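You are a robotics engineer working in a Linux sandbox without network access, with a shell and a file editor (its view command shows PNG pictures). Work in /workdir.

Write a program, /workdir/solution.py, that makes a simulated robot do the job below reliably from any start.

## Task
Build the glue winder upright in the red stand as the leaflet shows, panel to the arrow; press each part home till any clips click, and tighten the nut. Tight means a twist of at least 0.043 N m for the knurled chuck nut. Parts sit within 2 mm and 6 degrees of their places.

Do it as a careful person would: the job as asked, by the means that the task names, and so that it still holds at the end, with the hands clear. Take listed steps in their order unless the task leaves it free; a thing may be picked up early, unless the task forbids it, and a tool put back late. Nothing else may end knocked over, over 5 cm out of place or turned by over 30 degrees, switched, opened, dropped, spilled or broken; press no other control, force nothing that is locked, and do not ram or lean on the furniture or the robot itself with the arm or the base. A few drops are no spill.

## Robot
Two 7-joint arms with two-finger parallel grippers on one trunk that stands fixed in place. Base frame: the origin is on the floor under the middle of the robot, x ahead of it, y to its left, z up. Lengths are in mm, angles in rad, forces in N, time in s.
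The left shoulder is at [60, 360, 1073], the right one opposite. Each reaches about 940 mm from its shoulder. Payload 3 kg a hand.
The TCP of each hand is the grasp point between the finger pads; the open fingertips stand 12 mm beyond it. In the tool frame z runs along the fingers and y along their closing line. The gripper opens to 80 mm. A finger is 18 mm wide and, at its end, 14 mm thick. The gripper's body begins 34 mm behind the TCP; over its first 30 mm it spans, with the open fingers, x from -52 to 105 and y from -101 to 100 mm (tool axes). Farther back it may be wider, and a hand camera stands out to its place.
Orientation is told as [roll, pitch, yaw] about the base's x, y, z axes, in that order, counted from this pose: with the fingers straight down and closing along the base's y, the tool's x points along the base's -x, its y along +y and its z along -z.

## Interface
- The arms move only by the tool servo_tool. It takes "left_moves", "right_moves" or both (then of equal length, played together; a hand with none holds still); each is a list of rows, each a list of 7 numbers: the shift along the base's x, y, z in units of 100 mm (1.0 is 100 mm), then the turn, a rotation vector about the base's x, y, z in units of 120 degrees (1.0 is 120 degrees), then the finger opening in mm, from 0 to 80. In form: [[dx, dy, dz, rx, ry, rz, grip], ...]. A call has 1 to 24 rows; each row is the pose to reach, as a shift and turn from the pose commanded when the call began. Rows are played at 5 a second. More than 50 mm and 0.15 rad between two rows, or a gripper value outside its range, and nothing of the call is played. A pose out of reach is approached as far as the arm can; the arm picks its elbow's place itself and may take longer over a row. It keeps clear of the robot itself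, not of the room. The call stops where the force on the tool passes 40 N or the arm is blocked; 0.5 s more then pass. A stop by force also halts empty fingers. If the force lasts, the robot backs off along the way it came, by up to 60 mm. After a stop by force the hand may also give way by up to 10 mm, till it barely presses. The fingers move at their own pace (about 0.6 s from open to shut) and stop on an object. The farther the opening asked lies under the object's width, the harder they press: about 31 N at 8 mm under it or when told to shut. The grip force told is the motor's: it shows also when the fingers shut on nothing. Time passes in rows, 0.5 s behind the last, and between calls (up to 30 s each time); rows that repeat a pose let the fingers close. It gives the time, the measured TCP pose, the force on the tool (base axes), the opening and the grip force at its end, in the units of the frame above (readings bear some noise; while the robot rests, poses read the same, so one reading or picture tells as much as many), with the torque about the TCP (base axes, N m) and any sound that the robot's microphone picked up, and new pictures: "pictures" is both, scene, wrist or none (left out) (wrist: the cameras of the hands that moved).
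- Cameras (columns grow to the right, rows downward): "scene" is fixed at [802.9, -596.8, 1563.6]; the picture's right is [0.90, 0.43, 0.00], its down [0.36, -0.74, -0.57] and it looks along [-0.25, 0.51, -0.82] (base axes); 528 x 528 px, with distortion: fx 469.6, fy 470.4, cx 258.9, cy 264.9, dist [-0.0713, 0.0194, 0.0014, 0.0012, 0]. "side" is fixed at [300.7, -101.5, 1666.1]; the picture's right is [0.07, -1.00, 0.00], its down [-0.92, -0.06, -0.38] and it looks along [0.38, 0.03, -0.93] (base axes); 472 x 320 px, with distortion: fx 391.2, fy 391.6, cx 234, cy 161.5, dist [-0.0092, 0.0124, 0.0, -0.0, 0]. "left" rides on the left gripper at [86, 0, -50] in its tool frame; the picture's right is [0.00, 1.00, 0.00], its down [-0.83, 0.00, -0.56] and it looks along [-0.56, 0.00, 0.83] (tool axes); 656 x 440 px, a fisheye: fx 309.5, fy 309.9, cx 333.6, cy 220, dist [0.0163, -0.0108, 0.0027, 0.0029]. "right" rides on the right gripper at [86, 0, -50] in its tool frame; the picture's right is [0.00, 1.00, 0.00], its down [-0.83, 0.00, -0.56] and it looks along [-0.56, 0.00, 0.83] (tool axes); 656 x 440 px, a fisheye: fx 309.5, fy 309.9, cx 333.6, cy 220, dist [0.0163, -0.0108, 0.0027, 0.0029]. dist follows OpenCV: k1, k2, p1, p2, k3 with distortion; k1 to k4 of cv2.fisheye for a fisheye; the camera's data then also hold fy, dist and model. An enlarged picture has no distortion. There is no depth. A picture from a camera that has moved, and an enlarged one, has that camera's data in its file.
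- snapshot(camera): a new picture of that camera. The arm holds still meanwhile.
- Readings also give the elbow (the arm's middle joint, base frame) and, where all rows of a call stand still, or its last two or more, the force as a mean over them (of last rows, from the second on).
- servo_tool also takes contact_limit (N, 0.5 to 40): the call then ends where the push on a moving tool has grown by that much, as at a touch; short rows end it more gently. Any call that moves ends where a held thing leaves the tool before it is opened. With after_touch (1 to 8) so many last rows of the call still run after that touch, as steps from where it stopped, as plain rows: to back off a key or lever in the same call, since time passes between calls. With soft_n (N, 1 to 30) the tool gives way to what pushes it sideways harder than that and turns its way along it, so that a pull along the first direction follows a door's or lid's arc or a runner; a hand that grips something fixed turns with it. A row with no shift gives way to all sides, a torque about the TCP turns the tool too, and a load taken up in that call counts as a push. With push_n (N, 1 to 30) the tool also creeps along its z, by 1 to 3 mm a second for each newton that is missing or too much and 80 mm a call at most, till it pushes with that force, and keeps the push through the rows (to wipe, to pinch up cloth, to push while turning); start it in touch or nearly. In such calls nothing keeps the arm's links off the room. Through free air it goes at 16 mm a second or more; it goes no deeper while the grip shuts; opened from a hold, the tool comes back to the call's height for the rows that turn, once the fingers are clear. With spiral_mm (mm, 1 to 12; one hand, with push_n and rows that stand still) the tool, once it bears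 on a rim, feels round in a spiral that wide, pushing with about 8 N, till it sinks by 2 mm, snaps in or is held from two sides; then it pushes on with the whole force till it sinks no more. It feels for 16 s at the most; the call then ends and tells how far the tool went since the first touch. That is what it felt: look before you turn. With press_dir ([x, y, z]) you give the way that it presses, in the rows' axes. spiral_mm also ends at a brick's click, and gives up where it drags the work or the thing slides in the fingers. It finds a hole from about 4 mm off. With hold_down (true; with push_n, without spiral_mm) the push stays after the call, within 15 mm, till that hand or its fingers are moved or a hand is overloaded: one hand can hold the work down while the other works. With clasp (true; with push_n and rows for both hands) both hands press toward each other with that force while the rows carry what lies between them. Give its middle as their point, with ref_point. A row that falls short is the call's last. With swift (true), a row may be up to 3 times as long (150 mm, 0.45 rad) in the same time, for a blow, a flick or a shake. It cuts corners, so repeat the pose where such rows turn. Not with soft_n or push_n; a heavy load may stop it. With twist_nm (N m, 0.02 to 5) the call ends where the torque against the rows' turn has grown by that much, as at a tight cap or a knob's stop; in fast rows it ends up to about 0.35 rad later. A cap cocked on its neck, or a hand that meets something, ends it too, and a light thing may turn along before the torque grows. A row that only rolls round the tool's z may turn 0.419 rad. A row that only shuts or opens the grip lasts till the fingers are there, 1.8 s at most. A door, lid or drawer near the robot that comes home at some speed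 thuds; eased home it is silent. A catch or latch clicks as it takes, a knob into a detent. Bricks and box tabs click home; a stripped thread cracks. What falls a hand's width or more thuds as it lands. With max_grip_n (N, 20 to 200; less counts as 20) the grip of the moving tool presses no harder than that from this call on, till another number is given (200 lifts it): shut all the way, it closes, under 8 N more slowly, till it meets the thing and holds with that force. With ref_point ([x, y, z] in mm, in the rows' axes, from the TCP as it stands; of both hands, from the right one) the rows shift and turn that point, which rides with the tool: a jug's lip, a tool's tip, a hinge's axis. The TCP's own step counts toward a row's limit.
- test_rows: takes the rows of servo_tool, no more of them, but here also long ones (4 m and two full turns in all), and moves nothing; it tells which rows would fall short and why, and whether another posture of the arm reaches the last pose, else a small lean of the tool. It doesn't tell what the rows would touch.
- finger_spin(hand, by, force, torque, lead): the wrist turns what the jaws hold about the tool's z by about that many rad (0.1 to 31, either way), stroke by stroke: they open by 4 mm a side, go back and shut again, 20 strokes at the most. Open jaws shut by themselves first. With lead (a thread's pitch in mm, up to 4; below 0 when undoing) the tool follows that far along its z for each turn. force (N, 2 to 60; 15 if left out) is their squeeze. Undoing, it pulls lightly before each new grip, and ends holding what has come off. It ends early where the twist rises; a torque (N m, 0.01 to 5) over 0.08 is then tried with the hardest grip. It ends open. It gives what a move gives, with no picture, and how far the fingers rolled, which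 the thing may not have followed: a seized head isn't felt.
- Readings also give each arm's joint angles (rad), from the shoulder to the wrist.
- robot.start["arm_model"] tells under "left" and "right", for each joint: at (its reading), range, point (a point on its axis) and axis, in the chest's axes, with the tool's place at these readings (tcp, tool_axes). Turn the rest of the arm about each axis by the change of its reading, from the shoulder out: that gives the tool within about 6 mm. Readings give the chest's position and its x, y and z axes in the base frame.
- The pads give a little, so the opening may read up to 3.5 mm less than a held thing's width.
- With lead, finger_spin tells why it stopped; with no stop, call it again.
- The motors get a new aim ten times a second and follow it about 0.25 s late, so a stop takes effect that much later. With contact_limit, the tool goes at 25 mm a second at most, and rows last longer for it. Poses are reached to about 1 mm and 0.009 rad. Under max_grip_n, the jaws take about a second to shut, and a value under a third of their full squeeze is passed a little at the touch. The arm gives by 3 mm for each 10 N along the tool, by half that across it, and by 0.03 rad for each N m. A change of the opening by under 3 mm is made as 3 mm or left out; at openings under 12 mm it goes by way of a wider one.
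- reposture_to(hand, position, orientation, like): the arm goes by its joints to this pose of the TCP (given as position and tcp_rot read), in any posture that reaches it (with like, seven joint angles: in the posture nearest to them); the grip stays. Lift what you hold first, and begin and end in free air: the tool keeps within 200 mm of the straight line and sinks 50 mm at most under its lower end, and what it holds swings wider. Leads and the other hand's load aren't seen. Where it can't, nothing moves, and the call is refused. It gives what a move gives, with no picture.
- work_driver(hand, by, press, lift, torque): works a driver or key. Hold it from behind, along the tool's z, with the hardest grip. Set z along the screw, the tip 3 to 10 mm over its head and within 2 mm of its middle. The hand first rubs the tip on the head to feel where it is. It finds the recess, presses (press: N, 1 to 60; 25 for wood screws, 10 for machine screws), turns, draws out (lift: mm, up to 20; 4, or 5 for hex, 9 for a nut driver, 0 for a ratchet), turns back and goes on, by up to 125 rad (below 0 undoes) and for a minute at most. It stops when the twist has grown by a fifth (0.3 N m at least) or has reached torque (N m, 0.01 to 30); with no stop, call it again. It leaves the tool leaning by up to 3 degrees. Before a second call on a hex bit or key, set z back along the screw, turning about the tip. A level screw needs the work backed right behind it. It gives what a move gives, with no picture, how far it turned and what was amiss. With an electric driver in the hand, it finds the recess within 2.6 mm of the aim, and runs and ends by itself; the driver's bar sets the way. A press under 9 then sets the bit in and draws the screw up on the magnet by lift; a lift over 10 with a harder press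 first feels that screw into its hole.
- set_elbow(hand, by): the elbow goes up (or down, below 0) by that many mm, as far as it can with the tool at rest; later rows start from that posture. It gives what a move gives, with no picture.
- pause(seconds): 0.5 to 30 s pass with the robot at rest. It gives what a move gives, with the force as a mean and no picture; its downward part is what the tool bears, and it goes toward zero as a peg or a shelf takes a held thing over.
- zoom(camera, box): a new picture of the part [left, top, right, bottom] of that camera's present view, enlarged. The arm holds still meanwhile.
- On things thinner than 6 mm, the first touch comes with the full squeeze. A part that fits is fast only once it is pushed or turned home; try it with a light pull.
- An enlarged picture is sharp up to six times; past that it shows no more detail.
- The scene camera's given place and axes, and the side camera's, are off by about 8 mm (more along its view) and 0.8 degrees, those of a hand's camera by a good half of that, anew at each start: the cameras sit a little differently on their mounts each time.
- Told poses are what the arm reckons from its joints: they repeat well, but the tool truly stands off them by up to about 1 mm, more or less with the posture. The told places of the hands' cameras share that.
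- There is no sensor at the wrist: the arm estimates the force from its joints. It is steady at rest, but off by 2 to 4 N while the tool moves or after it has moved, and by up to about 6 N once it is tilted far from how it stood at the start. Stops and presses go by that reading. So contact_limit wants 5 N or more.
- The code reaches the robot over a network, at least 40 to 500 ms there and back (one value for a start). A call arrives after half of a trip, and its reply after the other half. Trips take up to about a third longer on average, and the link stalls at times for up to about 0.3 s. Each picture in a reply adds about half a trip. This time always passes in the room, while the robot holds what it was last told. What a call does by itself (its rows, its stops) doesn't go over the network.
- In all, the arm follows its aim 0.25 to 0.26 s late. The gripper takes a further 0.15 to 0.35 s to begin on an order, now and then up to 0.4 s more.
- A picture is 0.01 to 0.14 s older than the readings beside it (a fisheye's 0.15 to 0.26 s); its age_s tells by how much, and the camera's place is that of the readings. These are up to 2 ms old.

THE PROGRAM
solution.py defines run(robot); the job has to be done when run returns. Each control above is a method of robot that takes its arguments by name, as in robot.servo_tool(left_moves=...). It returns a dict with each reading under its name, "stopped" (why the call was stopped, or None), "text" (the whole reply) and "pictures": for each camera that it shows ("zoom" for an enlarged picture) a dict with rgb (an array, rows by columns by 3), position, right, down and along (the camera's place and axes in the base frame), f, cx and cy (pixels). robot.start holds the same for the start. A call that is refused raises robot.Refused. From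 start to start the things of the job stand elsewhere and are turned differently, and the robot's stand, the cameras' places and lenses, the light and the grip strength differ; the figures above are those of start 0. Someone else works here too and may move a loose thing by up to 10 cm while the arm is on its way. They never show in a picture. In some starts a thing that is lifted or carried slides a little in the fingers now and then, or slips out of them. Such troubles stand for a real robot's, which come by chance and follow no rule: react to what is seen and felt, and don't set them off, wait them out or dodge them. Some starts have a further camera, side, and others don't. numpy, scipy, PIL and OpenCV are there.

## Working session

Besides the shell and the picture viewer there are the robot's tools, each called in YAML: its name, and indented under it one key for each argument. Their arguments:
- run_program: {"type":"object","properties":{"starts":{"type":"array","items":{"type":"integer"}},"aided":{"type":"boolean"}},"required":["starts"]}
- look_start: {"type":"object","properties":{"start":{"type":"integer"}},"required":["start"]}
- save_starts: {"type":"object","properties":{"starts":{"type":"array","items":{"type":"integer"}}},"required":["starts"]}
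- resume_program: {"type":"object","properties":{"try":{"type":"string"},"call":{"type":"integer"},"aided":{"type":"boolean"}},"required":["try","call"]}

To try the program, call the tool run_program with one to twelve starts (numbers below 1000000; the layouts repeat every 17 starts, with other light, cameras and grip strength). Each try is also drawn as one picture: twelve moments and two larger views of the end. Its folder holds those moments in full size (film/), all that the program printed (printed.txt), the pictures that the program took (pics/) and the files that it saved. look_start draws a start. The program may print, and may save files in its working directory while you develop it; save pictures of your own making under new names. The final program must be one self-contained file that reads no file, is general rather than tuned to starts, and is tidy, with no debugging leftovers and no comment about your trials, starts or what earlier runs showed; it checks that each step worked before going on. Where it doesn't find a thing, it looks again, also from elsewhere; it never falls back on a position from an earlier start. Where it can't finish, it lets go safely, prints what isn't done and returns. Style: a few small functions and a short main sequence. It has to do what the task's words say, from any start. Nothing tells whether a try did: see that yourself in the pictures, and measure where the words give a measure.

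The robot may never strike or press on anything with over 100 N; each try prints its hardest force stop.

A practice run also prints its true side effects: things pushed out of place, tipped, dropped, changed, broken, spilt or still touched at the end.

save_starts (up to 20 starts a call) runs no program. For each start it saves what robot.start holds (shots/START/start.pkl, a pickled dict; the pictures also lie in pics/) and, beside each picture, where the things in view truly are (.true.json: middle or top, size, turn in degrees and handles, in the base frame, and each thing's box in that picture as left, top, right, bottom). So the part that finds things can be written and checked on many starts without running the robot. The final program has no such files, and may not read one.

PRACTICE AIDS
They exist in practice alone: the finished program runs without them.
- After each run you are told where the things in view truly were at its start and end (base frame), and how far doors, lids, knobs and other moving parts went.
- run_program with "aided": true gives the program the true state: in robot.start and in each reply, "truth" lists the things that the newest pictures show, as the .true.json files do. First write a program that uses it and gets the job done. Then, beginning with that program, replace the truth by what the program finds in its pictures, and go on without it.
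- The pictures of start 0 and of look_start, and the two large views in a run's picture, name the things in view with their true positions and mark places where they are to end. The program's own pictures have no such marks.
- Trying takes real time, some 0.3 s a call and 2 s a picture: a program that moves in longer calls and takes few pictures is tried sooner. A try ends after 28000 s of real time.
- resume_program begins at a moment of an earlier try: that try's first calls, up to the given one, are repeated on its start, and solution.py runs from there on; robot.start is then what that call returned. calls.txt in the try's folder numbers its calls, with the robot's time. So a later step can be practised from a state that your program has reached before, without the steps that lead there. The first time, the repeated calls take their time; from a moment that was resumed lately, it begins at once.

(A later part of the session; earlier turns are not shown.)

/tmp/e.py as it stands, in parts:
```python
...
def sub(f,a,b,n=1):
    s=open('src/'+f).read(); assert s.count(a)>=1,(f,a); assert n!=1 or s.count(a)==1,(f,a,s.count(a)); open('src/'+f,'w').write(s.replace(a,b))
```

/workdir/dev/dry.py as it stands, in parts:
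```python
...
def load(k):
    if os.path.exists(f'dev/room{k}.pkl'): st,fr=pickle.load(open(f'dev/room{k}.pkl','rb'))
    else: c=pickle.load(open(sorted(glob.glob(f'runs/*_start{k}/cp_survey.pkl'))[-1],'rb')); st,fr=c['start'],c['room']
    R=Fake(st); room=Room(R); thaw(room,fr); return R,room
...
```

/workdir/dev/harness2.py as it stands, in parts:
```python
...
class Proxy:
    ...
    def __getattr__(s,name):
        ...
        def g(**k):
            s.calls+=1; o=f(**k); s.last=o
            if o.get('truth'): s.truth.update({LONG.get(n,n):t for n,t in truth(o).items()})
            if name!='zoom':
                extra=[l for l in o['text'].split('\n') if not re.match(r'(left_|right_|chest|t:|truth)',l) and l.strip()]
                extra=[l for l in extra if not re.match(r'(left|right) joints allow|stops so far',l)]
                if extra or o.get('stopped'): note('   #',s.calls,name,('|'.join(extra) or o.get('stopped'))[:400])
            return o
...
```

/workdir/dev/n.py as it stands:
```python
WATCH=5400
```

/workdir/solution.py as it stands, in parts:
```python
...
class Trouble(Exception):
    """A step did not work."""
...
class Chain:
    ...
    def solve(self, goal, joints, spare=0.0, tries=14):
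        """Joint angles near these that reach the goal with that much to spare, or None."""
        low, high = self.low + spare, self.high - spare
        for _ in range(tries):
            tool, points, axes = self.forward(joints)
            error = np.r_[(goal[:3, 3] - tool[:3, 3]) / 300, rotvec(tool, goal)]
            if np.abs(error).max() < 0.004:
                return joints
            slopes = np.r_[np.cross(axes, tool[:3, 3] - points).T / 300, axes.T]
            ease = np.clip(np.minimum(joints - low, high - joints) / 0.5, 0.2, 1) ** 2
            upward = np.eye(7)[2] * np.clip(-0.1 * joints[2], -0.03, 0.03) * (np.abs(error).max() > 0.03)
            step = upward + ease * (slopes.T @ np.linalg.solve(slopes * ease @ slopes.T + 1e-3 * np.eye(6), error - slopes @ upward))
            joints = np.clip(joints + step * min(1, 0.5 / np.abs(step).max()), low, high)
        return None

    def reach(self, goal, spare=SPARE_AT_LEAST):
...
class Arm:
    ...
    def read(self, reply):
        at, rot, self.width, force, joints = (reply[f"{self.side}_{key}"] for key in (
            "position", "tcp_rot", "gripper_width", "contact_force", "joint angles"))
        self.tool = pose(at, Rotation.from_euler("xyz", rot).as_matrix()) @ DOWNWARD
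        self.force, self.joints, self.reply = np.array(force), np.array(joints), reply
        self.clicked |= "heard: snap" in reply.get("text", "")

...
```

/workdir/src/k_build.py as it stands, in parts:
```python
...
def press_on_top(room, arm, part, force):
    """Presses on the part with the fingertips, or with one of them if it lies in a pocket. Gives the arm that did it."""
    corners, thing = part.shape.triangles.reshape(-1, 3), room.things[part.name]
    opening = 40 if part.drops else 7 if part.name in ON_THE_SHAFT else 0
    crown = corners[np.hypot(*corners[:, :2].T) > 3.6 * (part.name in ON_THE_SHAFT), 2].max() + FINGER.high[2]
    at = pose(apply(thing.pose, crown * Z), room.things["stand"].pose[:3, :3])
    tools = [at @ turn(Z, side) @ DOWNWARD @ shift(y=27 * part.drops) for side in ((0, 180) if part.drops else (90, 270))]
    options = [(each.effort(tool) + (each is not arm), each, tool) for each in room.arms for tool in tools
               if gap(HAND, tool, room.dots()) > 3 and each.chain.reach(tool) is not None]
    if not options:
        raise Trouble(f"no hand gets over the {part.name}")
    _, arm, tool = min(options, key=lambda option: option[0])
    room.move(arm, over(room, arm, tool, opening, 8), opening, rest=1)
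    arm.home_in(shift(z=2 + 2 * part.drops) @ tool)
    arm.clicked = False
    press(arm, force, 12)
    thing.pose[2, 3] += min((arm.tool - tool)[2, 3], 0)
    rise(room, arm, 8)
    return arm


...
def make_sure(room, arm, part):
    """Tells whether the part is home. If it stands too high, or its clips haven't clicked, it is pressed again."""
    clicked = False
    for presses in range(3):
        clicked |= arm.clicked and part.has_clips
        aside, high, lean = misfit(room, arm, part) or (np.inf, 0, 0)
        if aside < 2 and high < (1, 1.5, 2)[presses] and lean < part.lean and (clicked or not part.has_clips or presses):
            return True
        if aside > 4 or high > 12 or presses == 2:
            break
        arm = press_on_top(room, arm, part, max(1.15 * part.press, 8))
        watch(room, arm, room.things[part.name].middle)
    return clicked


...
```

```bash
cd /workdir; for d in runs/039_start4[57] runs/039_start5* runs/040_*; do echo $d; grep -A1 "SEATED rod" $d/log.txt | head -2 | cut -c1-200; sed -n '/checkpoint rod/,/checkpoint nut/p' $d/log.txt | grep "sight\|peck" | head -8 | sed 's/build.*last/last/' | cut -c1-170; done
```

```text
runs/039_start45
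runs/039_start47
SEATED rod [ 3.24  1.12  0.29 -4.38  1.52 30.76] 0.44 
    home_in [-0.04 -0.72  2.46] [-2.2 -1.4  0.2] None
 sight 562 moved [-0.19 -0.32  2.77  1.49 -0.68 -0.29] last [ -1.35  -1.62 128.49  -8.35   4.81   0.33] 0.47
 sight 565 moved [ 0.01  0.06 -1.39 -1.75  0.85  0.96] last [ -1.4   -1.68 128.5   -8.29   4.92   0.32] 0.65
  peck rod [  -0.16   -0.37   75.88   -0.24   -0.05 -119.94] h -2.62 [-0.1 -0.3  1.9]
 sight 572 moved [-0.02 -0.01 -0.   -0.1  -0.01 -0.62] last [ -1.46  -1.82 128.53  -8.42   4.98   0.33] 0.68
  peck chuck body [   1.23   -0.6    18.53   -0.23    0.44 -119.9 ] h -0.17 [-1.6  1.1  7.5]
  peck chuck body [   0.13   -0.21   18.4    -0.08   -0.25 -119.96] h -0.30 [0.1 1.5 7.3]
  peck chuck body [  -0.3    -0.03   15.51    0.41   -0.04 -119.83] h -3.19 [0.3 1.3 1.9]
 sight 585 moved [ 0.14 -0.08 -0.26 -3.76  0.48  2.15] last [ -1.62  -1.64 128.52  -8.28   5.12   0.31] 0.40
runs/039_start50
SEATED rod [  0.05   0.2   -0.2   -1.12   1.61 121.54] 0.50 
TRUTH chuc [ -1.3   0.4 128. ]/0 coll [ -1.3   0.4 135. ]/2 rod [ -0.3   3.3 176. ]/3
 sight 586 moved [-0.29  0.05  2.02 -0.64 -0.54  0.2 ] last [  0.14  -0.08 128.65  -3.17   0.43  -0.04] 0.41
 sight 589 moved [-1.89 -0.12 -0.96  0.41 11.15 -0.26] last [  0.12  -0.07 128.65  -3.22   0.41  -0.04] 0.41
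  peck rod [  0.35   0.23  74.12  -0.14   0.2  180.  ] h -4.38 [ 0.3 -0.2 -1. ]
 sight 596 moved [  1.73   0.19   0.99  -0.21 -10.67   1.18] last [  0.2    0.12 128.64  -3.12   0.37  -0.04] 0.53
  peck chuck body [  -0.33   -0.2    15.15   -0.09   -0.53 -178.94] h -3.55 [-0.2 -1.4 -1.3]
 sight 605 moved [-0.67  0.9   1.12 -0.61  0.29  0.39] last [  0.36   0.12 128.64  -3.13   0.26  -0.03] 0.55
runs/039_start51
SEATED rod [ 0.26  0.14  2.81 -0.43  5.08 29.75] 0.59 
    home_in [ 0.41 -0.81  2.27] [-0.2 -0.5  1.3] None
 sight 626 moved [-0.29  0.21  1.65 -1.15  0.06  0.02] last [ -1.52  -1.21 128.97  -1.14   9.33   0.09] 0.51
 sight 629 moved [-0.32  0.23  0.27  0.63  1.05  0.36] last [ -1.55  -1.42 128.98  -1.28   9.36   0.1 ] 0.60
  peck rod [  -0.     -0.96   75.12   -0.15   -0.38 -119.53] h -3.38 [-1.   0.6  1.5]
 sight 636 moved [ 0.37 -0.03 -0.47  0.69 -1.01 -0.48] last [ -1.58  -1.17 128.98  -1.24   9.37   0.1 ] 0.59
  peck chuck body [  -0.39   -0.36   15.68    0.51   -0.15 -119.47] h -3.02 [-0.1 -0.9  2.6]
 sight 646 moved [-0.38  0.67  0.16 -1.06 -0.76 -2.58] last [ -1.71  -1.14 129.    -1.21   9.35   0.1 ] 0.59
runs/040_start58
runs/040_start59
SEATED rod [-0.36  0.41 -0.07 -0.14  5.56 31.23] 0.63 
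TRUTH chuc [ -0.    0.9 128.4]/0 coll [ -0.    0.8 135.4]/6 rod [  6.4   2.9 175.4]/8
 sight 577 moved [ 0.08 -0.11  0.24 -0.86 -0.18 -1.21] last [ -0.6   -0.05 128.38  -3.1    7.68  -0.1 ] 0.57
 sight 580 moved [ 0.13 -0.18 -1.41  1.    0.25 -0.16] last [ -0.67   0.   128.38  -3.06   7.71  -0.1 ] 0.64
  peck rod [  0.02  -0.35  74.66   0.02   0.02 178.72] h -3.84 [-1.7 -0.2  0. ]
 sight 587 moved [-0.03  0.23  0.62  0.22 -0.07  0.05] last [ -0.71   0.02 128.38  -3.04   7.81  -0.11] 0.47
  peck chuck body [ -0.37   0.45  14.94   0.09  -0.08 178.11] h -3.76 [-2.2 -0.2  0.9]
 sight 596 moved [ 0.32 -0.62  0.45  0.1  -0.59  0.97] last [ -0.72  -0.01 128.38  -3.05   7.81  -0.1 ] 0.60
runs/040_start61
SEATED rod [-0.03 -0.01 -0.08 -0.74  5.08 31.18] 0.63 
TRUTH chuc [  0.7   0.6 128.7]/0 coll [  0.7   0.6 135.7]/6 rod [  6.3   3.6 175.7]/8
 sight 544 moved [ 0.06  0.09 -0.03 -0.12 -0.25 -0.71] last [ -0.37   0.76 128.22  -3.25   7.12  -0.06] 0.57
 sight 547 moved [ 0.07  0.04 -0.14  0.22  0.    0.54] last [ -0.36   0.71 128.22  -3.36   7.15  -0.05] 0.61
  peck rod [ -0.33  -0.12  75.61   0.08   0.23 179.89] h -2.89 [ 3.4 -1.7  1.9]
 sight 554 moved [-0.03 -0.07  0.04 -0.25  0.1   1.54] last [ -0.42   0.71 128.23  -3.36   7.2   -0.05] 0.53
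  peck chuck body [  -0.31    0.6    15.82    0.48   -0.01 -178.83] h -2.88 [ 4.  -0.7  0.9]
 sight 563 moved [ 0.14  0.21  0.69 -0.   -0.29 -1.8 ] last [ -0.54   0.78 128.24  -3.31   7.28  -0.06] 0.62
runs/040_start62
SEATED rod [ 0.2   0.38 -0.11 -3.38  3.05 30.08] 0.69 
TRUTH chuc [  0.1  -0.9 128.2]/0 coll [  0.8  -0.2 135.2]/5 rod [  2.2   4.  175.2]/7
 sight 547 moved [ 1.94  0.08  0.11 -1.43 -4.14  1.64] last [ -0.06  -1.   128.25  -6.03   3.41   0.18] 0.41
 sight 550 moved [-0.3  -0.21  0.1  -0.77  1.23  0.71] last [  0.03  -1.17 128.27  -6.01   3.37   0.19] 0.48
  peck rod [  0.36   0.23  74.84  -0.38   0.46 152.44] h -3.66 [-0.9 -0.9 -2.3]
 sight 557 moved [-0.43  0.43 -0.58  1.67  1.2   0.48] last [  0.01  -1.1  128.26  -5.88   3.39   0.18] 0.41
  peck chuck body [  0.29  -0.09  15.15  -0.16   0.33 152.92] h -3.55 [ 0.2 -0.5 -1.5]
 sight 566 moved [ 0.02 -0.23  0.39  0.2  -0.84 -1.03] last [ -0.03  -0.96 128.25  -5.72   3.53   0.17] 0.58
runs/040_start63
SEATED rod [ -0.2   -0.24  -0.16  -1.07   5.25 120.  ] 0.55 
TRUTH chuc [  1.1   0.6 127.9]/0 coll [  1.1   0.6 134.9]/5 rod [  2.1   5.6 174.9]/7
 sight 656 moved [-0.09 -0.3  -1.71 -0.86  0.34 -1.17] last [  0.24   0.07 128.37  -6.89   1.31  -0.21] 0.32
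 sight 659 moved [-0.   -0.02 -0.82  1.16 -1.07  0.97] last [  0.19  -0.02 128.38  -6.93   1.32  -0.22] 0.26
 sight 661 moved [-0.07  0.07  0.11  0.17  0.39  0.24] last [  0.16   0.09 128.36  -6.89   1.32  -0.22] 0.25
  peck rod [-0.01  0.64 73.51 -0.29  0.07 90.27] h -4.99 [-0.9 -1.   0.1]
 sight 668 moved [-0.04  0.07 -0.04  0.49  0.39 -0.17] last [  0.15   0.06 128.36  -6.89   1.32  -0.22] 0.29
  peck chuck body [ 0.15 -0.13 14.26 -0.08  0.38 90.21] h -4.44 [-1.3 -1.3 -0.5]
 sight 677 moved [-0.1  -0.05  1.2  -0.28 -0.12 -0.3 ] last [  0.16  -0.22 128.4   -7.12   1.3   -0.22] 0.59
runs/040_start66
SEATED rod [ 0.68  0.48  0.29 -2.61  6.   27.65] 0.64 
TRUTH chuc [ -0.7  -1.6 127.7]/0 coll [  0.   -1.  134.7]/6 rod [  5.    2.4 174.7]/9
 sight 556 moved [  6.03  -0.08  -4.59   1.1  -20.27   0.12] last [ -0.66  -0.83 128.6   -4.47   6.93   0.05] 0.34
 sight 559 moved [ -0.17  -2.76  -0.3  -12.24   0.04  -0.09] last [ -0.66  -0.75 128.59  -4.32   6.93   0.04] 0.25
 sight 561 moved [-2.8   1.13  4.13  0.13 -2.32 -0.06] last [ -0.66  -0.75 128.59  -4.31   6.93   0.04] 0.23
  peck rod [ -0.22   0.06  74.65   0.01  -0.11 149.95] h -3.85 [ 1.   1.7 -3. ]
 sight 568 moved [ 0.03 -0.22  1.34 -0.22  1.41 -0.13] last [ -0.68  -0.84 128.6   -4.38   6.96   0.05] 0.12
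 sight 570 moved [ 3.21  0.44 -0.77  9.04  0.45 -0.56] last [ -0.63  -0.74 128.59  -4.33   6.93   0.04] 0.17
  peck chuck body [  0.62   0.49  21.39  -0.45  -0.27 149.13] h 2.69 [-2.8  1.4 13.6]
  peck chuck body [  0.49   0.39  15.67  -0.02  -0.27 149.21] h -3.03 [0.4 1.8 1.7]
```

```bash
cd /workdir; python3 - <<'E'
exec(open('/tmp/e.py').read())
sub('k_build.py','''    """Presses on the part with the fingertips, or with one of them if it lies in a pocket. Gives the arm that did it."""''','''    """Presses on the part with the fingertips, or with one of them if it lies in a pocket. Gives the arm that did it, if any."""''')
sub('k_build.py','''        raise Trouble(f"no hand gets over the {part.name}")
''','''        return None
''')
sub('k_build.py','''        arm = press_on_top(room, arm, part, max(1.15 * part.press, 8))
''','''        arm = press_on_top(room, arm, part, max(1.15 * part.press, 8)) or arm
''')
s=open('dev/harness2.py').read()
s=s.replace("""            if name!='zoom':
""","""            if name!='zoom':
                with open('joints.txt','a') as fj: builtins.print(s.calls,name[:5],*[x for sd in ('left','right') if sd+'_moves' in k or k.get('hand')==sd for x in (sd,np.round(o[sd+'_joint angles'],2),np.round(o[sd+'_position']),np.round(o[sd+'_elbow']))],sys._getframe(2).f_code.co_name,sys._getframe(3).f_code.co_name,file=fj)
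""")
open('dev/harness2.py','w').write(s)
E
grep -h "SEATED nut" runs/03[5-9]_*/log.txt runs/040*/log.txt | head -0; timeout 200 python3 dev/dry.py 22 | cut -c1-200; echo "WATCH=4200" > dev/n.py; dev/mk.sh dev/harness2.py dev/n.py dev/w.py; python3 -m py_compile solution.py
```

```text
22 L5 cele:l270/-45 houg:l270/-60 chuy:l90/-60 nutt:l60/0>up nutt:l30/40 (9s) arcl120 | calls 344 sim 769 short 0  rep 1 cpu 21
```

run_program:
  starts: [75,83,65,68,70,72]
  aided: true

```text
start 75: the program ran to its end; ended at 1095 s after 628 calls; force stops 1, the hardest at 40 N; side effects: none; picture: runs/042_start75/film.png
truly, at the start (base frame, mm): tail piece middle [578.0, 209.0, 747.0], turned -106.0 degrees; blue contact board middle [531.0, -56.0, 754.0], turned -42.0 degrees; round cell middle [694.0, -115.0, 757.0], turned -150.0 degrees; green control board middle [566.0, 86.0, 754.0], turned -42.0 degrees; drive motor middle [580.0, -100.0, 751.0], turned 146.0 degrees; gearbox middle [485.0, -6.0, 766.0], turned 29.0 degrees; ball bearing middle [677.0, -257.0, 755.0], turned -42.0 degrees; collet middle [845.0, -185.0, 751.0], turned -1.0 degrees; winding rod middle [807.0, -113.0, 792.0], turned -42.0 degrees; cell sleeve middle [643.0, -57.0, 752.0], turned 24.0 degrees; motor mount middle [409.0, 45.0, 747.0], turned 126.0 degrees; tool housing middle [809.0, 30.0, 753.0], turned 118.0 degrees; nose piece middle [729.0, -304.0, 756.0], turned -42.0 degrees; chuck body middle [737.0, 105.0, 746.0], turned -164.0 degrees; knurled chuck nut middle [578.0, -181.0, 748.0], turned -155.0 degrees; leaflet middle [897.0, 154.0, 873.0], turned -44.0 degrees
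truly, at the end (base frame, mm): tail piece middle [700.0, -28.0, 761.0], turned 135.0 degrees; blue contact board middle [700.0, -28.0, 763.0], turned -45.0 degrees; round cell middle [700.0, -28.0, 782.0], turned 149.0 degrees; green control board middle [700.0, -28.0, 800.0], turned -45.0 degrees; drive motor middle [700.0, -28.0, 819.0], turned 135.0 degrees; gearbox middle [700.0, -28.0, 845.0], turned -45.0 degrees; ball bearing middle [700.0, -28.0, 844.0], turned -26.0 degrees; collet middle [700.0, -28.0, 875.0], turned 48.0 degrees; winding rod middle [701.0, -30.0, 916.0], turned -27.0 degrees; cell sleeve middle [700.0, -28.0, 785.0], turned -45.0 degrees; motor mount middle [700.0, -28.0, 809.0], turned 135.0 degrees; tool housing middle [700.0, -28.0, 807.0], turned -45.0 degrees; nose piece middle [700.0, -28.0, 853.0], turned -45.0 degrees; chuck body middle [700.0, -28.0, 868.0], turned 145.0 degrees; knurled chuck nut middle [700.0, -28.0, 880.0], turned -54.0 degrees; leaflet middle [897.0, 154.0, 873.0], turned -44.0 degrees
truly, parts that move: door lever turns from 0 (shut) to 40 (open) degrees: -0 at the start, -0 to -0 on the way, -0 at the end
Stopped: the right arm was at the end of its reach. Not done: build the nut in, tighten the nut, set the rod upright.
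The hands aren't clear: the right arm was at the end of its reach.

start 83: the program ran to its end; ended at 1079 s after 511 calls; force stops 0; side effects: none; picture: runs/042_start83/film.png
truly, at the start (base frame, mm): tail piece middle [547.0, -281.0, 747.0], turned -174.0 degrees; blue contact board middle [433.0, -79.0, 754.0], turned -53.0 degrees; round cell middle [691.0, -20.0, 757.0], turned 144.0 degrees; green control board middle [494.0, 54.0, 754.0], turned -53.0 degrees; drive motor middle [561.0, 32.0, 756.0], turned -110.0 degrees; gearbox middle [483.0, -66.0, 766.0], turned 141.0 degrees; ball bearing middle [649.0, -279.0, 755.0], turned -38.0 degrees; winding rod middle [770.0, -128.0, 792.0], turned -38.0 degrees; cell sleeve middle [502.0, -185.0, 750.0], turned -61.0 degrees; motor mount middle [618.0, -170.0, 747.0], turned 93.0 degrees; tool housing middle [652.0, -400.0, 753.0], turned -127.0 degrees; nose piece middle [703.0, -323.0, 756.0], turned -38.0 degrees; chuck body middle [566.0, -224.0, 746.0], turned 157.0 degrees; knurled chuck nut middle [697.0, -125.0, 748.0], turned -41.0 degrees; leaflet middle [842.0, 77.0, 873.0], turned -56.0 degrees; grey parts board middle [491.0, 8.0, 746.0], turned -53.0 degrees
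truly, at the end (base frame, mm): tail piece middle [629.0, -99.0, 761.0], turned 135.0 degrees; blue contact board middle [629.0, -99.0, 763.0], turned 136.0 degrees; round cell middle [629.0, -99.0, 782.0], turned 109.0 degrees; green control board middle [629.0, -99.0, 800.0], turned -45.0 degrees; drive motor middle [629.0, -98.0, 819.0], turned 135.0 degrees; gearbox middle [630.0, -99.0, 845.0], turned 135.0 degrees; ball bearing middle [630.0, -99.0, 844.0], turned 37.0 degrees; collet middle [776.0, -276.0, 751.0], turned 99.0 degrees; winding rod middle [770.0, -128.0, 792.0], turned -38.0 degrees; cell sleeve middle [629.0, -99.0, 785.0], turned 135.0 degrees; motor mount middle [629.0, -99.0, 809.0], turned 135.0 degrees; tool housing middle [653.0, -401.0, 753.0], turned -127.0 degrees; nose piece middle [703.0, -323.0, 756.0], turned -38.0 degrees; chuck body middle [566.0, -224.0, 746.0], turned 157.0 degrees; knurled chuck nut middle [697.0, -125.0, 748.0], turned -41.0 degrees; grey parts board middle [737.0, -224.0, 754.0], turned -38.0 degrees
truly, parts that move: door turns from 0 (shut) to 100 (open) degrees: 0 at the start, 0 to 0 on the way, 0 at the end
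Stopped: the right arm was at the end of its reach. Not done: build the housing in, build the nose piece in, build the chuck body in, build the collet in, build the rod in, build the nut in, tighten the nut, set the rod upright.
The hands aren't clear: the right arm was at the end of its reach.

start 65: the program ran to its end; ended at 2096 s after 956 calls; force stops 0; side effects: none; picture: runs/042_start65/film.png
truly, at the start (base frame, mm): tail piece middle [643.0, -163.0, 752.0], turned -167.0 degrees; blue contact board middle [462.0, -200.0, 754.0], turned -90.0 degrees; round cell middle [386.0, -332.0, 757.0], turned 103.0 degrees; green control board middle [590.0, -130.0, 754.0], turned -90.0 degrees; drive motor middle [471.0, -336.0, 751.0], turned 119.0 degrees; gearbox middle [602.0, -265.0, 761.0], turned -117.0 degrees; ball bearing middle [471.0, -427.0, 755.0], turned -90.0 degrees; collet middle [598.0, -551.0, 746.0], turned 74.0 degrees; winding rod middle [665.0, -428.0, 792.0], turned -90.0 degrees; cell sleeve middle [697.0, -37.0, 750.0], turned 147.0 degrees; motor mount middle [530.0, -271.0, 747.0], turned -114.0 degrees; tool housing middle [687.0, -391.0, 758.0], turned -180.0 degrees; nose piece middle [471.0, -497.0, 756.0], turned -90.0 degrees; chuck body middle [581.0, -385.0, 748.0], turned 50.0 degrees; knurled chuck nut middle [679.0, -304.0, 748.0], turned -45.0 degrees; grey parts board middle [569.0, -462.0, 754.0], turned -90.0 degrees
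truly, at the end (base frame, mm): tail piece middle [575.0, -315.0, 761.0], turned 90.0 degrees; blue contact board middle [576.0, -315.0, 763.0], turned -90.0 degrees; round cell middle [575.0, -315.0, 782.0], turned 76.0 degrees; green control board middle [575.0, -315.0, 800.0], turned -91.0 degrees; drive motor middle [575.0, -315.0, 819.0], turned -92.0 degrees; gearbox middle [575.0, -315.0, 845.0], turned -93.0 degrees; ball bearing middle [575.0, -314.0, 844.0], turned -29.0 degrees; collet middle [598.0, -551.0, 746.0], turned 74.0 degrees; winding rod middle [665.0, -428.0, 792.0], turned -90.0 degrees; cell sleeve middle [575.0, -315.0, 785.0], turned 90.0 degrees; motor mount middle [575.0, -315.0, 809.0], turned 88.0 degrees; tool housing middle [575.0, -315.0, 807.0], turned -90.0 degrees; nose piece middle [575.0, -315.0, 853.0], turned -90.0 degrees; chuck body middle [581.0, -385.0, 748.0], turned 50.0 degrees; knurled chuck nut middle [679.0, -304.0, 748.0], turned -45.0 degrees; new battery middle [625.0, -635.0, 756.0], turned -90.0 degrees
Stopped: the chuck body is nowhere to be seen. Not done: build the chuck body in, build the collet in, build the rod in, build the nut in, tighten the nut, set the rod upright.

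start 68: the program ran to its end; ended at 1362 s after 699 calls; force stops 1, the hardest at 40 N; side effects: none; picture: runs/042_start68/film.png
truly, at the start (base frame, mm): tail piece middle [647.0, 50.0, 752.0], turned -79.0 degrees; blue contact board middle [506.0, -57.0, 754.0], turned -43.0 degrees; round cell middle [392.0, -25.0, 748.0], turned -52.0 degrees; green control board middle [541.0, 85.0, 754.0], turned -43.0 degrees; drive motor middle [582.0, -88.0, 751.0], turned -93.0 degrees; gearbox middle [595.0, -139.0, 761.0], turned -68.0 degrees; ball bearing middle [666.0, -225.0, 755.0], turned -45.0 degrees; winding rod middle [804.0, -88.0, 792.0], turned -45.0 degrees; cell sleeve middle [511.0, -163.0, 750.0], turned -99.0 degrees; motor mount middle [666.0, 112.0, 751.0], turned 6.0 degrees; tool housing middle [763.0, -18.0, 756.0], turned -158.0 degrees; nose piece middle [716.0, -274.0, 756.0], turned -45.0 degrees; chuck body middle [786.0, -365.0, 746.0], turned 10.0 degrees; knurled chuck nut middle [628.0, -275.0, 748.0], turned -78.0 degrees; grey parts board middle [547.0, 39.0, 746.0], turned -43.0 degrees; leaflet middle [843.0, 135.0, 873.0], turned -41.0 degrees
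truly, at the end (base frame, mm): tail piece middle [665.0, -63.0, 761.0], turned -46.0 degrees; blue contact board middle [665.0, -63.0, 763.0], turned -46.0 degrees; round cell middle [664.0, -63.0, 782.0], turned -61.0 degrees; green control board middle [665.0, -63.0, 800.0], turned -46.0 degrees; drive motor middle [665.0, -63.0, 819.0], turned -49.0 degrees; gearbox middle [665.0, -63.0, 845.0], turned -51.0 degrees; ball bearing middle [664.0, -63.0, 844.0], turned 46.0 degrees; winding rod middle [665.0, -62.0, 916.0], turned -60.0 degrees; cell sleeve middle [665.0, -63.0, 785.0], turned 134.0 degrees; motor mount middle [665.0, -63.0, 809.0], turned -47.0 degrees; tool housing middle [665.0, -63.0, 807.0], turned -46.0 degrees; nose piece middle [665.0, -63.0, 853.0], turned -46.0 degrees; chuck body middle [665.0, -63.0, 868.0], turned -130.0 degrees; knurled chuck nut middle [665.0, -63.0, 877.0], turned 112.0 degrees; door middle [510.0, 935.0, 999.0], turned to 0.0 degrees (shut 0.0, open 100.0)
truly, parts that move: door turns from 0 (shut) to 100 (open) degrees: 0 at the start, 0 to 0 on the way, 0 at the end
The glue winder is built and its nut is tight.

start 70: the program ran to its end; ended at 1273 s after 678 calls; force stops 1, the hardest at 40 N; side effects: none; picture: runs/042_start70/film.png
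truly, at the start (base frame, mm): tail piece middle [637.0, -8.0, 749.0], turned -12.0 degrees; blue contact board middle [410.0, -75.0, 754.0], turned -46.0 degrees; round cell middle [348.0, 51.0, 757.0], turned -119.0 degrees; green control board middle [453.0, 65.0, 754.0], turned -46.0 degrees; drive motor middle [444.0, -184.0, 751.0], turned 72.0 degrees; gearbox middle [557.0, -29.0, 761.0], turned -1.0 degrees; ball bearing middle [595.0, -225.0, 755.0], turned -45.0 degrees; collet middle [580.0, -122.0, 746.0], turned 132.0 degrees; winding rod middle [733.0, -88.0, 792.0], turned -45.0 degrees; cell sleeve middle [524.0, -132.0, 750.0], turned -30.0 degrees; motor mount middle [550.0, 93.0, 752.0], turned 77.0 degrees; tool housing middle [827.0, -85.0, 753.0], turned 39.0 degrees; nose piece middle [645.0, -274.0, 756.0], turned -45.0 degrees; chuck body middle [518.0, -258.0, 746.0], turned -143.0 degrees; knurled chuck nut middle [457.0, -136.0, 748.0], turned 91.0 degrees; leaflet middle [785.0, 153.0, 873.0], turned -45.0 degrees
truly, at the end (base frame, mm): tail piece middle [594.0, -64.0, 761.0], turned -46.0 degrees; blue contact board middle [594.0, -64.0, 763.0], turned -46.0 degrees; round cell middle [594.0, -64.0, 782.0], turned -108.0 degrees; green control board middle [594.0, -64.0, 800.0], turned -46.0 degrees; drive motor middle [594.0, -64.0, 819.0], turned -44.0 degrees; gearbox middle [594.0, -64.0, 845.0], turned 138.0 degrees; ball bearing middle [594.0, -64.0, 844.0], turned 32.0 degrees; collet middle [594.0, -64.0, 875.0], turned 108.0 degrees; winding rod middle [595.0, -65.0, 916.0], turned -58.0 degrees; cell sleeve middle [594.0, -64.0, 785.0], turned -46.0 degrees; motor mount middle [594.0, -64.0, 809.0], turned 134.0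 degrees; tool housing middle [594.0, -64.0, 807.0], turned -46.0 degrees; nose piece middle [594.0, -64.0, 853.0], turned -46.0 degrees; chuck body middle [594.0, -64.0, 868.0], turned -117.0 degrees; knurled chuck nut middle [594.0, -64.0, 877.0], turned -163.0 degrees; door lever middle [644.0, 731.0, 1021.0], turned to -0.0 degrees (shut 0.0, open 40.0)
truly, parts that move: door lever turns from 0 (shut) to 40 (open) degrees: -0 at the start, -0 to -0 on the way, -0 at the end
The glue winder is built and its nut is tight.

start 72: the program ran to its end; ended at 1224 s after 658 calls; force stops 0; side effects: none; picture: runs/042_start72/film.png
truly, at the start (base frame, mm): tail piece middle [394.0, 8.0, 747.0], turned 162.0 degrees; blue contact board middle [503.0, 8.0, 754.0], turned -45.0 degrees; round cell middle [539.0, -87.0, 757.0], turned 138.0 degrees; green control board middle [544.0, 148.0, 754.0], turned -45.0 degrees; drive motor middle [592.0, 10.0, 751.0], turned -135.0 degrees; gearbox middle [711.0, 91.0, 761.0], turned -143.0 degrees; ball bearing middle [664.0, -167.0, 755.0], turned -46.0 degrees; winding rod middle [804.0, -34.0, 792.0], turned -46.0 degrees; cell sleeve middle [507.0, 211.0, 750.0], turned 73.0 degrees; motor mount middle [690.0, 206.0, 747.0], turned -162.0 degrees; tool housing middle [829.0, -217.0, 753.0], turned -51.0 degrees; nose piece middle [712.0, -218.0, 756.0], turned -46.0 degrees; chuck body middle [551.0, -123.0, 746.0], turned 98.0 degrees; knurled chuck nut middle [599.0, -52.0, 748.0], turned 11.0 degrees; grey parts board middle [548.0, 103.0, 746.0], turned -45.0 degrees; leaflet middle [867.0, 215.0, 873.0], turned -44.0 degrees
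truly, at the end (base frame, mm): tail piece middle [665.0, 7.0, 761.0], turned 134.0 degrees; blue contact board middle [664.0, 7.0, 763.0], turned -47.0 degrees; round cell middle [665.0, 7.0, 782.0], turned 102.0 degrees; green control board middle [664.0, 7.0, 800.0], turned -46.0 degrees; drive motor middle [665.0, 7.0, 819.0], turned -43.0 degrees; gearbox middle [665.0, 7.0, 845.0], turned -45.0 degrees; ball bearing middle [664.0, 7.0, 844.0], turned 17.0 degrees; winding rod middle [665.0, 7.0, 916.0], turned -47.0 degrees; cell sleeve middle [665.0, 7.0, 785.0], turned -46.0 degrees; motor mount middle [665.0, 7.0, 809.0], turned 134.0 degrees; tool housing middle [665.0, 7.0, 807.0], turned -46.0 degrees; nose piece middle [665.0, 7.0, 853.0], turned -46.0 degrees; chuck body middle [665.0, 7.0, 868.0], turned -123.0 degrees; knurled chuck nut middle [665.0, 7.0, 877.0], turned 6.0 degrees; door lever middle [715.0, 801.0, 1021.0], turned to -0.0 degrees (shut 0.0, open 40.0)
truly, parts that move: door lever turns from 0 (shut) to 40 (open) degrees: -0 at the start, -0 to -0 on the way, -0 at the end
The glue winder is built and its nut is tight.
```

```bash
cd /workdir; for k in 75 83; do echo == $k; grep -n "out of reach\|refold" runs/042_start$k/log.txt | grep -v File | head -8 | cut -c1-260; n=$(grep -m1 "out of reach" runs/042_start$k/log.txt | awk '{print $2}'); awk -v n=$n '$1>=n-8 && $1<=n+4' runs/042_start$k/joints.txt | cut -c1-200; grep -m1 -A22 "TROUBLE" runs/042_start$k/log.txt | grep File | awk '{print $NF}' | tr '\n' ' '; done; grep -h -o '"name": "door[a-z ]*", [^}]*' shots/*/pics/*.true.json | cut -c1-120 | sort | uniq | head -40
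```

```text
== 75
57:  refold right [ 0.57 -0.47  0.17  2.51 -0.06  0.95  0.77] [-0.34  0.2  -0.    1.74  0.    1.2  -0.34]
118:  refold right [-0.03 -0.62  0.71  2.5   0.34  0.99  0.44] [-0.34  0.2  -0.    1.74  0.    1.2  -0.34]
351:   # 584 servo_tool right hand out of reach, approached as far as the arm can: row 9 (row 9: the arm would meet the other arm; short by 6.0 mm and 0.0 rad)
371:   # 588 servo_tool right hand out of reach, approached as far as the arm can: row 2 (row 2: the arm would meet the other arm; short by 10.0 mm and 0.0 rad)
386:   # 592 servo_tool right hand out of reach, approached as far as the arm can: row 1 (row 1: the arm would meet the other arm; short by 3.0 mm and 0.0 rad)
401:   # 596 servo_tool right hand out of reach, approached as far as the arm can: row 1 (row 1: the arm would meet the other arm; short by 3.0 mm and 0.0 rad)
416:   # 600 servo_tool right hand out of reach, approached as far as the arm can: row 1 (row 1: the arm would meet the other arm; short by 3.0 mm and 0.0 rad)
431:   # 604 servo_tool right hand out of reach, approached as far as the arm can: row 1 (row 1: the arm would meet the other arm; short by 3.0 mm and 0.0 rad)
577 servo right [-0.13  1.12  1.12  1.52 -1.68  1.52 -1.04] [699. -27. 889.] [ 367. -326. 1180.] steer enter
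578 servo right [-0.13  1.12  1.12  1.52 -1.68  1.52 -1.04] [699. -27. 888.] [ 367. -326. 1179.] press push_in
579 servo right [-0.13  1.12  1.12  1.52 -1.68  1.52 -1.04] [699. -27. 887.] [ 367. -326. 1179.] press push_in
580 servo right [-0.13  1.12  1.12  1.51 -1.68  1.52 -1.04] [699. -26. 888.] [ 367. -325. 1179.] press push_in
581 servo right [-0.14  1.13  1.13  1.52 -1.7   1.53 -1.04] [698. -27. 887.] [ 368. -328. 1176.] press push_in
582 servo right [-0.14  1.13  1.13  1.51 -1.7   1.53 -1.04] [699. -26. 888.] [ 368. -327. 1176.] press push_in
583 servo right [-0.14  1.13  1.13  1.51 -1.7   1.53 -1.04] [699. -26. 888.] [ 368. -327. 1176.] go set_grip
584 servo right [-0.16  1.05  1.2   1.52 -1.64  1.58 -1.1 ] [698. -27. 950.] [ 358. -331. 1204.] go rise
585 servo left [ 0.09  0.46  0.13  1.8   0.38  0.86 -1.62] [699. 183. 947.] [ 271.  331. 1321.] free_hands persist
586 servo left [ 0.09  0.46  0.13  1.8   0.38  0.86 -1.62] [699. 183. 947.] [ 271.  331. 1321.] go rise
587 servo right [-0.16  1.05  1.2   1.52 -1.64  1.58 -1.1 ] [698. -27. 950.] [ 358. -331. 1204.] free_hands persist
588 servo right [-0.16  1.05  1.2   1.52 -1.64  1.58 -1.1 ] [698. -27. 950.] [ 358. -331. 1204.] go rise
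persist build_in push_in let_go rise go persist == 83
211:   # 368 servo_tool right hand out of reach, approached as far as the arm can: row 13 (row 13: joint 5, 6 at its end (1 is at the shoulder); short by 8.0 mm and 0.0 rad)
224:    if not (self.try_move(arm, goal, grip, rest) or self.refold_for(arm, goal) and self.try_move(arm, goal, grip, rest)):
246:   # 394 servo_tool right hand out of reach, approached as far as the arm can: row 13 (row 13: joint 5, 6 at its end (1 is at the shoulder); short by 11.0 mm and 0.017 rad)
259:    if not (self.try_move(arm, goal, grip, rest) or self.refold_for(arm, goal) and self.try_move(arm, goal, grip, rest)):
279:   # 418 servo_tool right hand out of reach, approached as far as the arm can: row 13 (row 13: joint 5, 6 at its end (1 is at the shoulder); short by 11.0 mm and 0.017 rad)
292:    if not (self.try_move(arm, goal, grip, rest) or self.refold_for(arm, goal) and self.try_move(arm, goal, grip, rest)):
301:   # 423 servo_tool right hand out of reach, approached as far as the arm can: row 2 (row 2: joint 5, 6 at its end (1 is at the shoulder); short by 22.0 mm and 0.017 rad)
313:    if not (self.try_move(arm, goal, grip, rest) or self.refold_for(arm, goal) and self.try_move(arm, goal, grip, rest)):
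361 servo right [ 0.42  0.73 -0.22  1.9   2.17 -0.32 -1.31] [ 627. -381.  797.] [ 315. -265. 1254.] try_move move
363 servo right [ 0.44  0.74 -0.23  1.9   2.17 -0.31 -1.3 ] [ 628. -381.  793.] [ 315. -262. 1252.] try_move move
364 servo right [ 0.51  0.83 -0.3   1.89  2.15 -0.24 -1.22] [ 627. -382.  759.] [ 323. -242. 1227.] home_in grip
365 servo right [ 0.51  0.84 -0.31  1.88  2.15 -0.24 -1.22] [ 627. -381.  757.] [ 323. -240. 1225.] home_in grip
366 servo right [ 0.52  0.84 -0.32  1.89  2.15 -0.23 -1.22] [ 627. -381.  757.] [ 322. -239. 1225.] go set_grip
367 servo right [ 0.44  0.74 -0.23  1.92  2.12 -0.3  -1.26] [ 627. -381.  789.] [ 316. -262. 1250.] go rise
368 servo right [ 0.74  0.31 -0.68  1.95  2.84 -0.57 -2.15] [ 581. -385.  996.] [ 212. -291. 1354.] go refold_for
369 servo left [ 0.6   0.38 -1.09  1.73  0.36  1.25 -0.58] [ 642.  570. 1096.] [ 228.  334. 1352.] free_hands persist
370 servo left [ 0.6   0.38 -1.09  1.73  0.36  1.25 -0.58] [ 642.  570. 1096.] [ 228.  334. 1352.] go rise
371 servo right [ 0.74  0.31 -0.67  1.95  2.84 -0.57 -2.15] [ 581. -385.  996.] [ 212. -291. 1354.] free_hands persist
372 servo right [ 0.74  0.31 -0.67  1.95  2.84 -0.57 -2.15] [ 581. -385.  996.] [ 212. -291. 1354.] go rise
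persist build_in fetch put_down move refold_for go 
```

```bash
cd /workdir; grep -v "^  File\|^    [a-z]\|^Traceback\|\^\^" runs/042_start65/log.txt | sed -n '1,4p;/checkpoint nose/,$p' | cut -c1-250 | head -40
```

```text
missing []
TRUTH 
checkpoint survey call 65 t None cpu 69 MB 460
TRUTH 
checkpoint nose piece call 446 t None cpu 130 MB 462
chuck body right end stopover [ 500.8  -107.38  752.46   87.75   23.51   23.51] []
 measure chuck body False moved [-0.08  2.05 -1.35] 178.9 [ 585.23 -392.54  747.2   -88.45  -19.55   19.55] low -0.25 vs truth [ 0.29  0.94 -0.8 ] yaw 50.0 tilt 116.0
chuck body right 90/105L0S15 stopover [ 512.68 -110.57  752.46   80.93  -46.72  -46.72] []
 measure chuck body True moved [ 1.52 -0.08 -1.22] 178.2 [ 585.74 -393.28  747.92  -95.15  -19.     16.95] low -0.52 vs truth [ 1.17  0.3  -1.14] yaw 50.0 tilt 116.0
chuck body right endL0S15 stopover [ 500.79 -107.38  752.45  -29.58  110.4  -110.4 ] []
 measure chuck body False moved [-0.37 -0.11 -0.5 ] 0.6 [ 585.34 -393.41  747.34  -94.68  -18.66   16.8 ] low -1.03 vs truth [ 0.81  0.19 -1.64] yaw 50.0 tilt 116.0
TROUBLE Traceback (most recent call last):
<run_path>.Trouble: the chuck body is nowhere to be seen

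TROUBLE Traceback (most recent call last):
<run_path>.Trouble: the chuck body is nowhere to be seen

TROUBLE Traceback (most recent call last):
<run_path>.Trouble: the chuck body is nowhere to be seen

TROUBLE Traceback (most recent call last):
<run_path>.Trouble: the chuck body is nowhere to be seen

TROUBLE Traceback (most recent call last):
<run_path>.Trouble: the chuck body is nowhere to be seen

TROUBLE Traceback (most recent call last):
<run_path>.Trouble: the chuck body is nowhere to be seen

TRUTH bear [ -0.7  -0.6 103.5]/0 hous [ 0.3 -0.5 66.5]/0 nose [  0.3  -0.6 112.5]/0
checkpoint withdraw call 956 t 2095.5 cpu 316 MB 462
```

```bash
cd /workdir; ls runs/042_start65/d*_m.jpg | tail -4; python3 - <<'E'
import cv2,glob,numpy as np
fs=sorted(glob.glob('runs/042_start65/d*_m.jpg'))[-3:]
ims=[cv2.resize(cv2.imread(f),(1000,500)) for f in fs]; ims.append(ims[0]*0)
cv2.imwrite('/tmp/a.jpg',np.vstack([np.hstack(ims[:2]),np.hstack(ims[2:])]))
E
grep -n "chuck body" -A4 src/c_models.py; python3 - <<'E'
import json,glob
for k in range(17):
    for f in glob.glob(f'/workdir/shots/{k}/pics/*.true.json'):
        t=json.load(open(f)); t=t['things'] if isinstance(t,dict) else t
        for x in t:
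            if 'door' in x['name']: print(k,x['name'],x['centre'],x.get('size'),x.get('yaw'))
E
```

```text
runs/042_start65/d418_m.jpg
runs/042_start65/d452_m.jpg
runs/042_start65/d516_m.jpg
runs/042_start65/d521_m.jpg
66:    "chuck body": Shape(solid(
67-        "gold", (0, 5), (0, 12.65), (10, 12.65), (10, 9.1), (18.7, 9.1), (18.7, 5.5), (0, 5))),
68-    "collet": Shape(solid(
69-        "steel", (0, 0), (0, 4.9), (9.45, 4.9), "copper", (9.45, 6.3), (13.15, 6.3), (13.15, 3.85), (11, 2.2), (11, 0))),
70-    "rod": Shape(solid("steel", (0, 0), (0, 1.86), (89.7, 1.86), (94.2, 1.45), (94.2, 0))),
```

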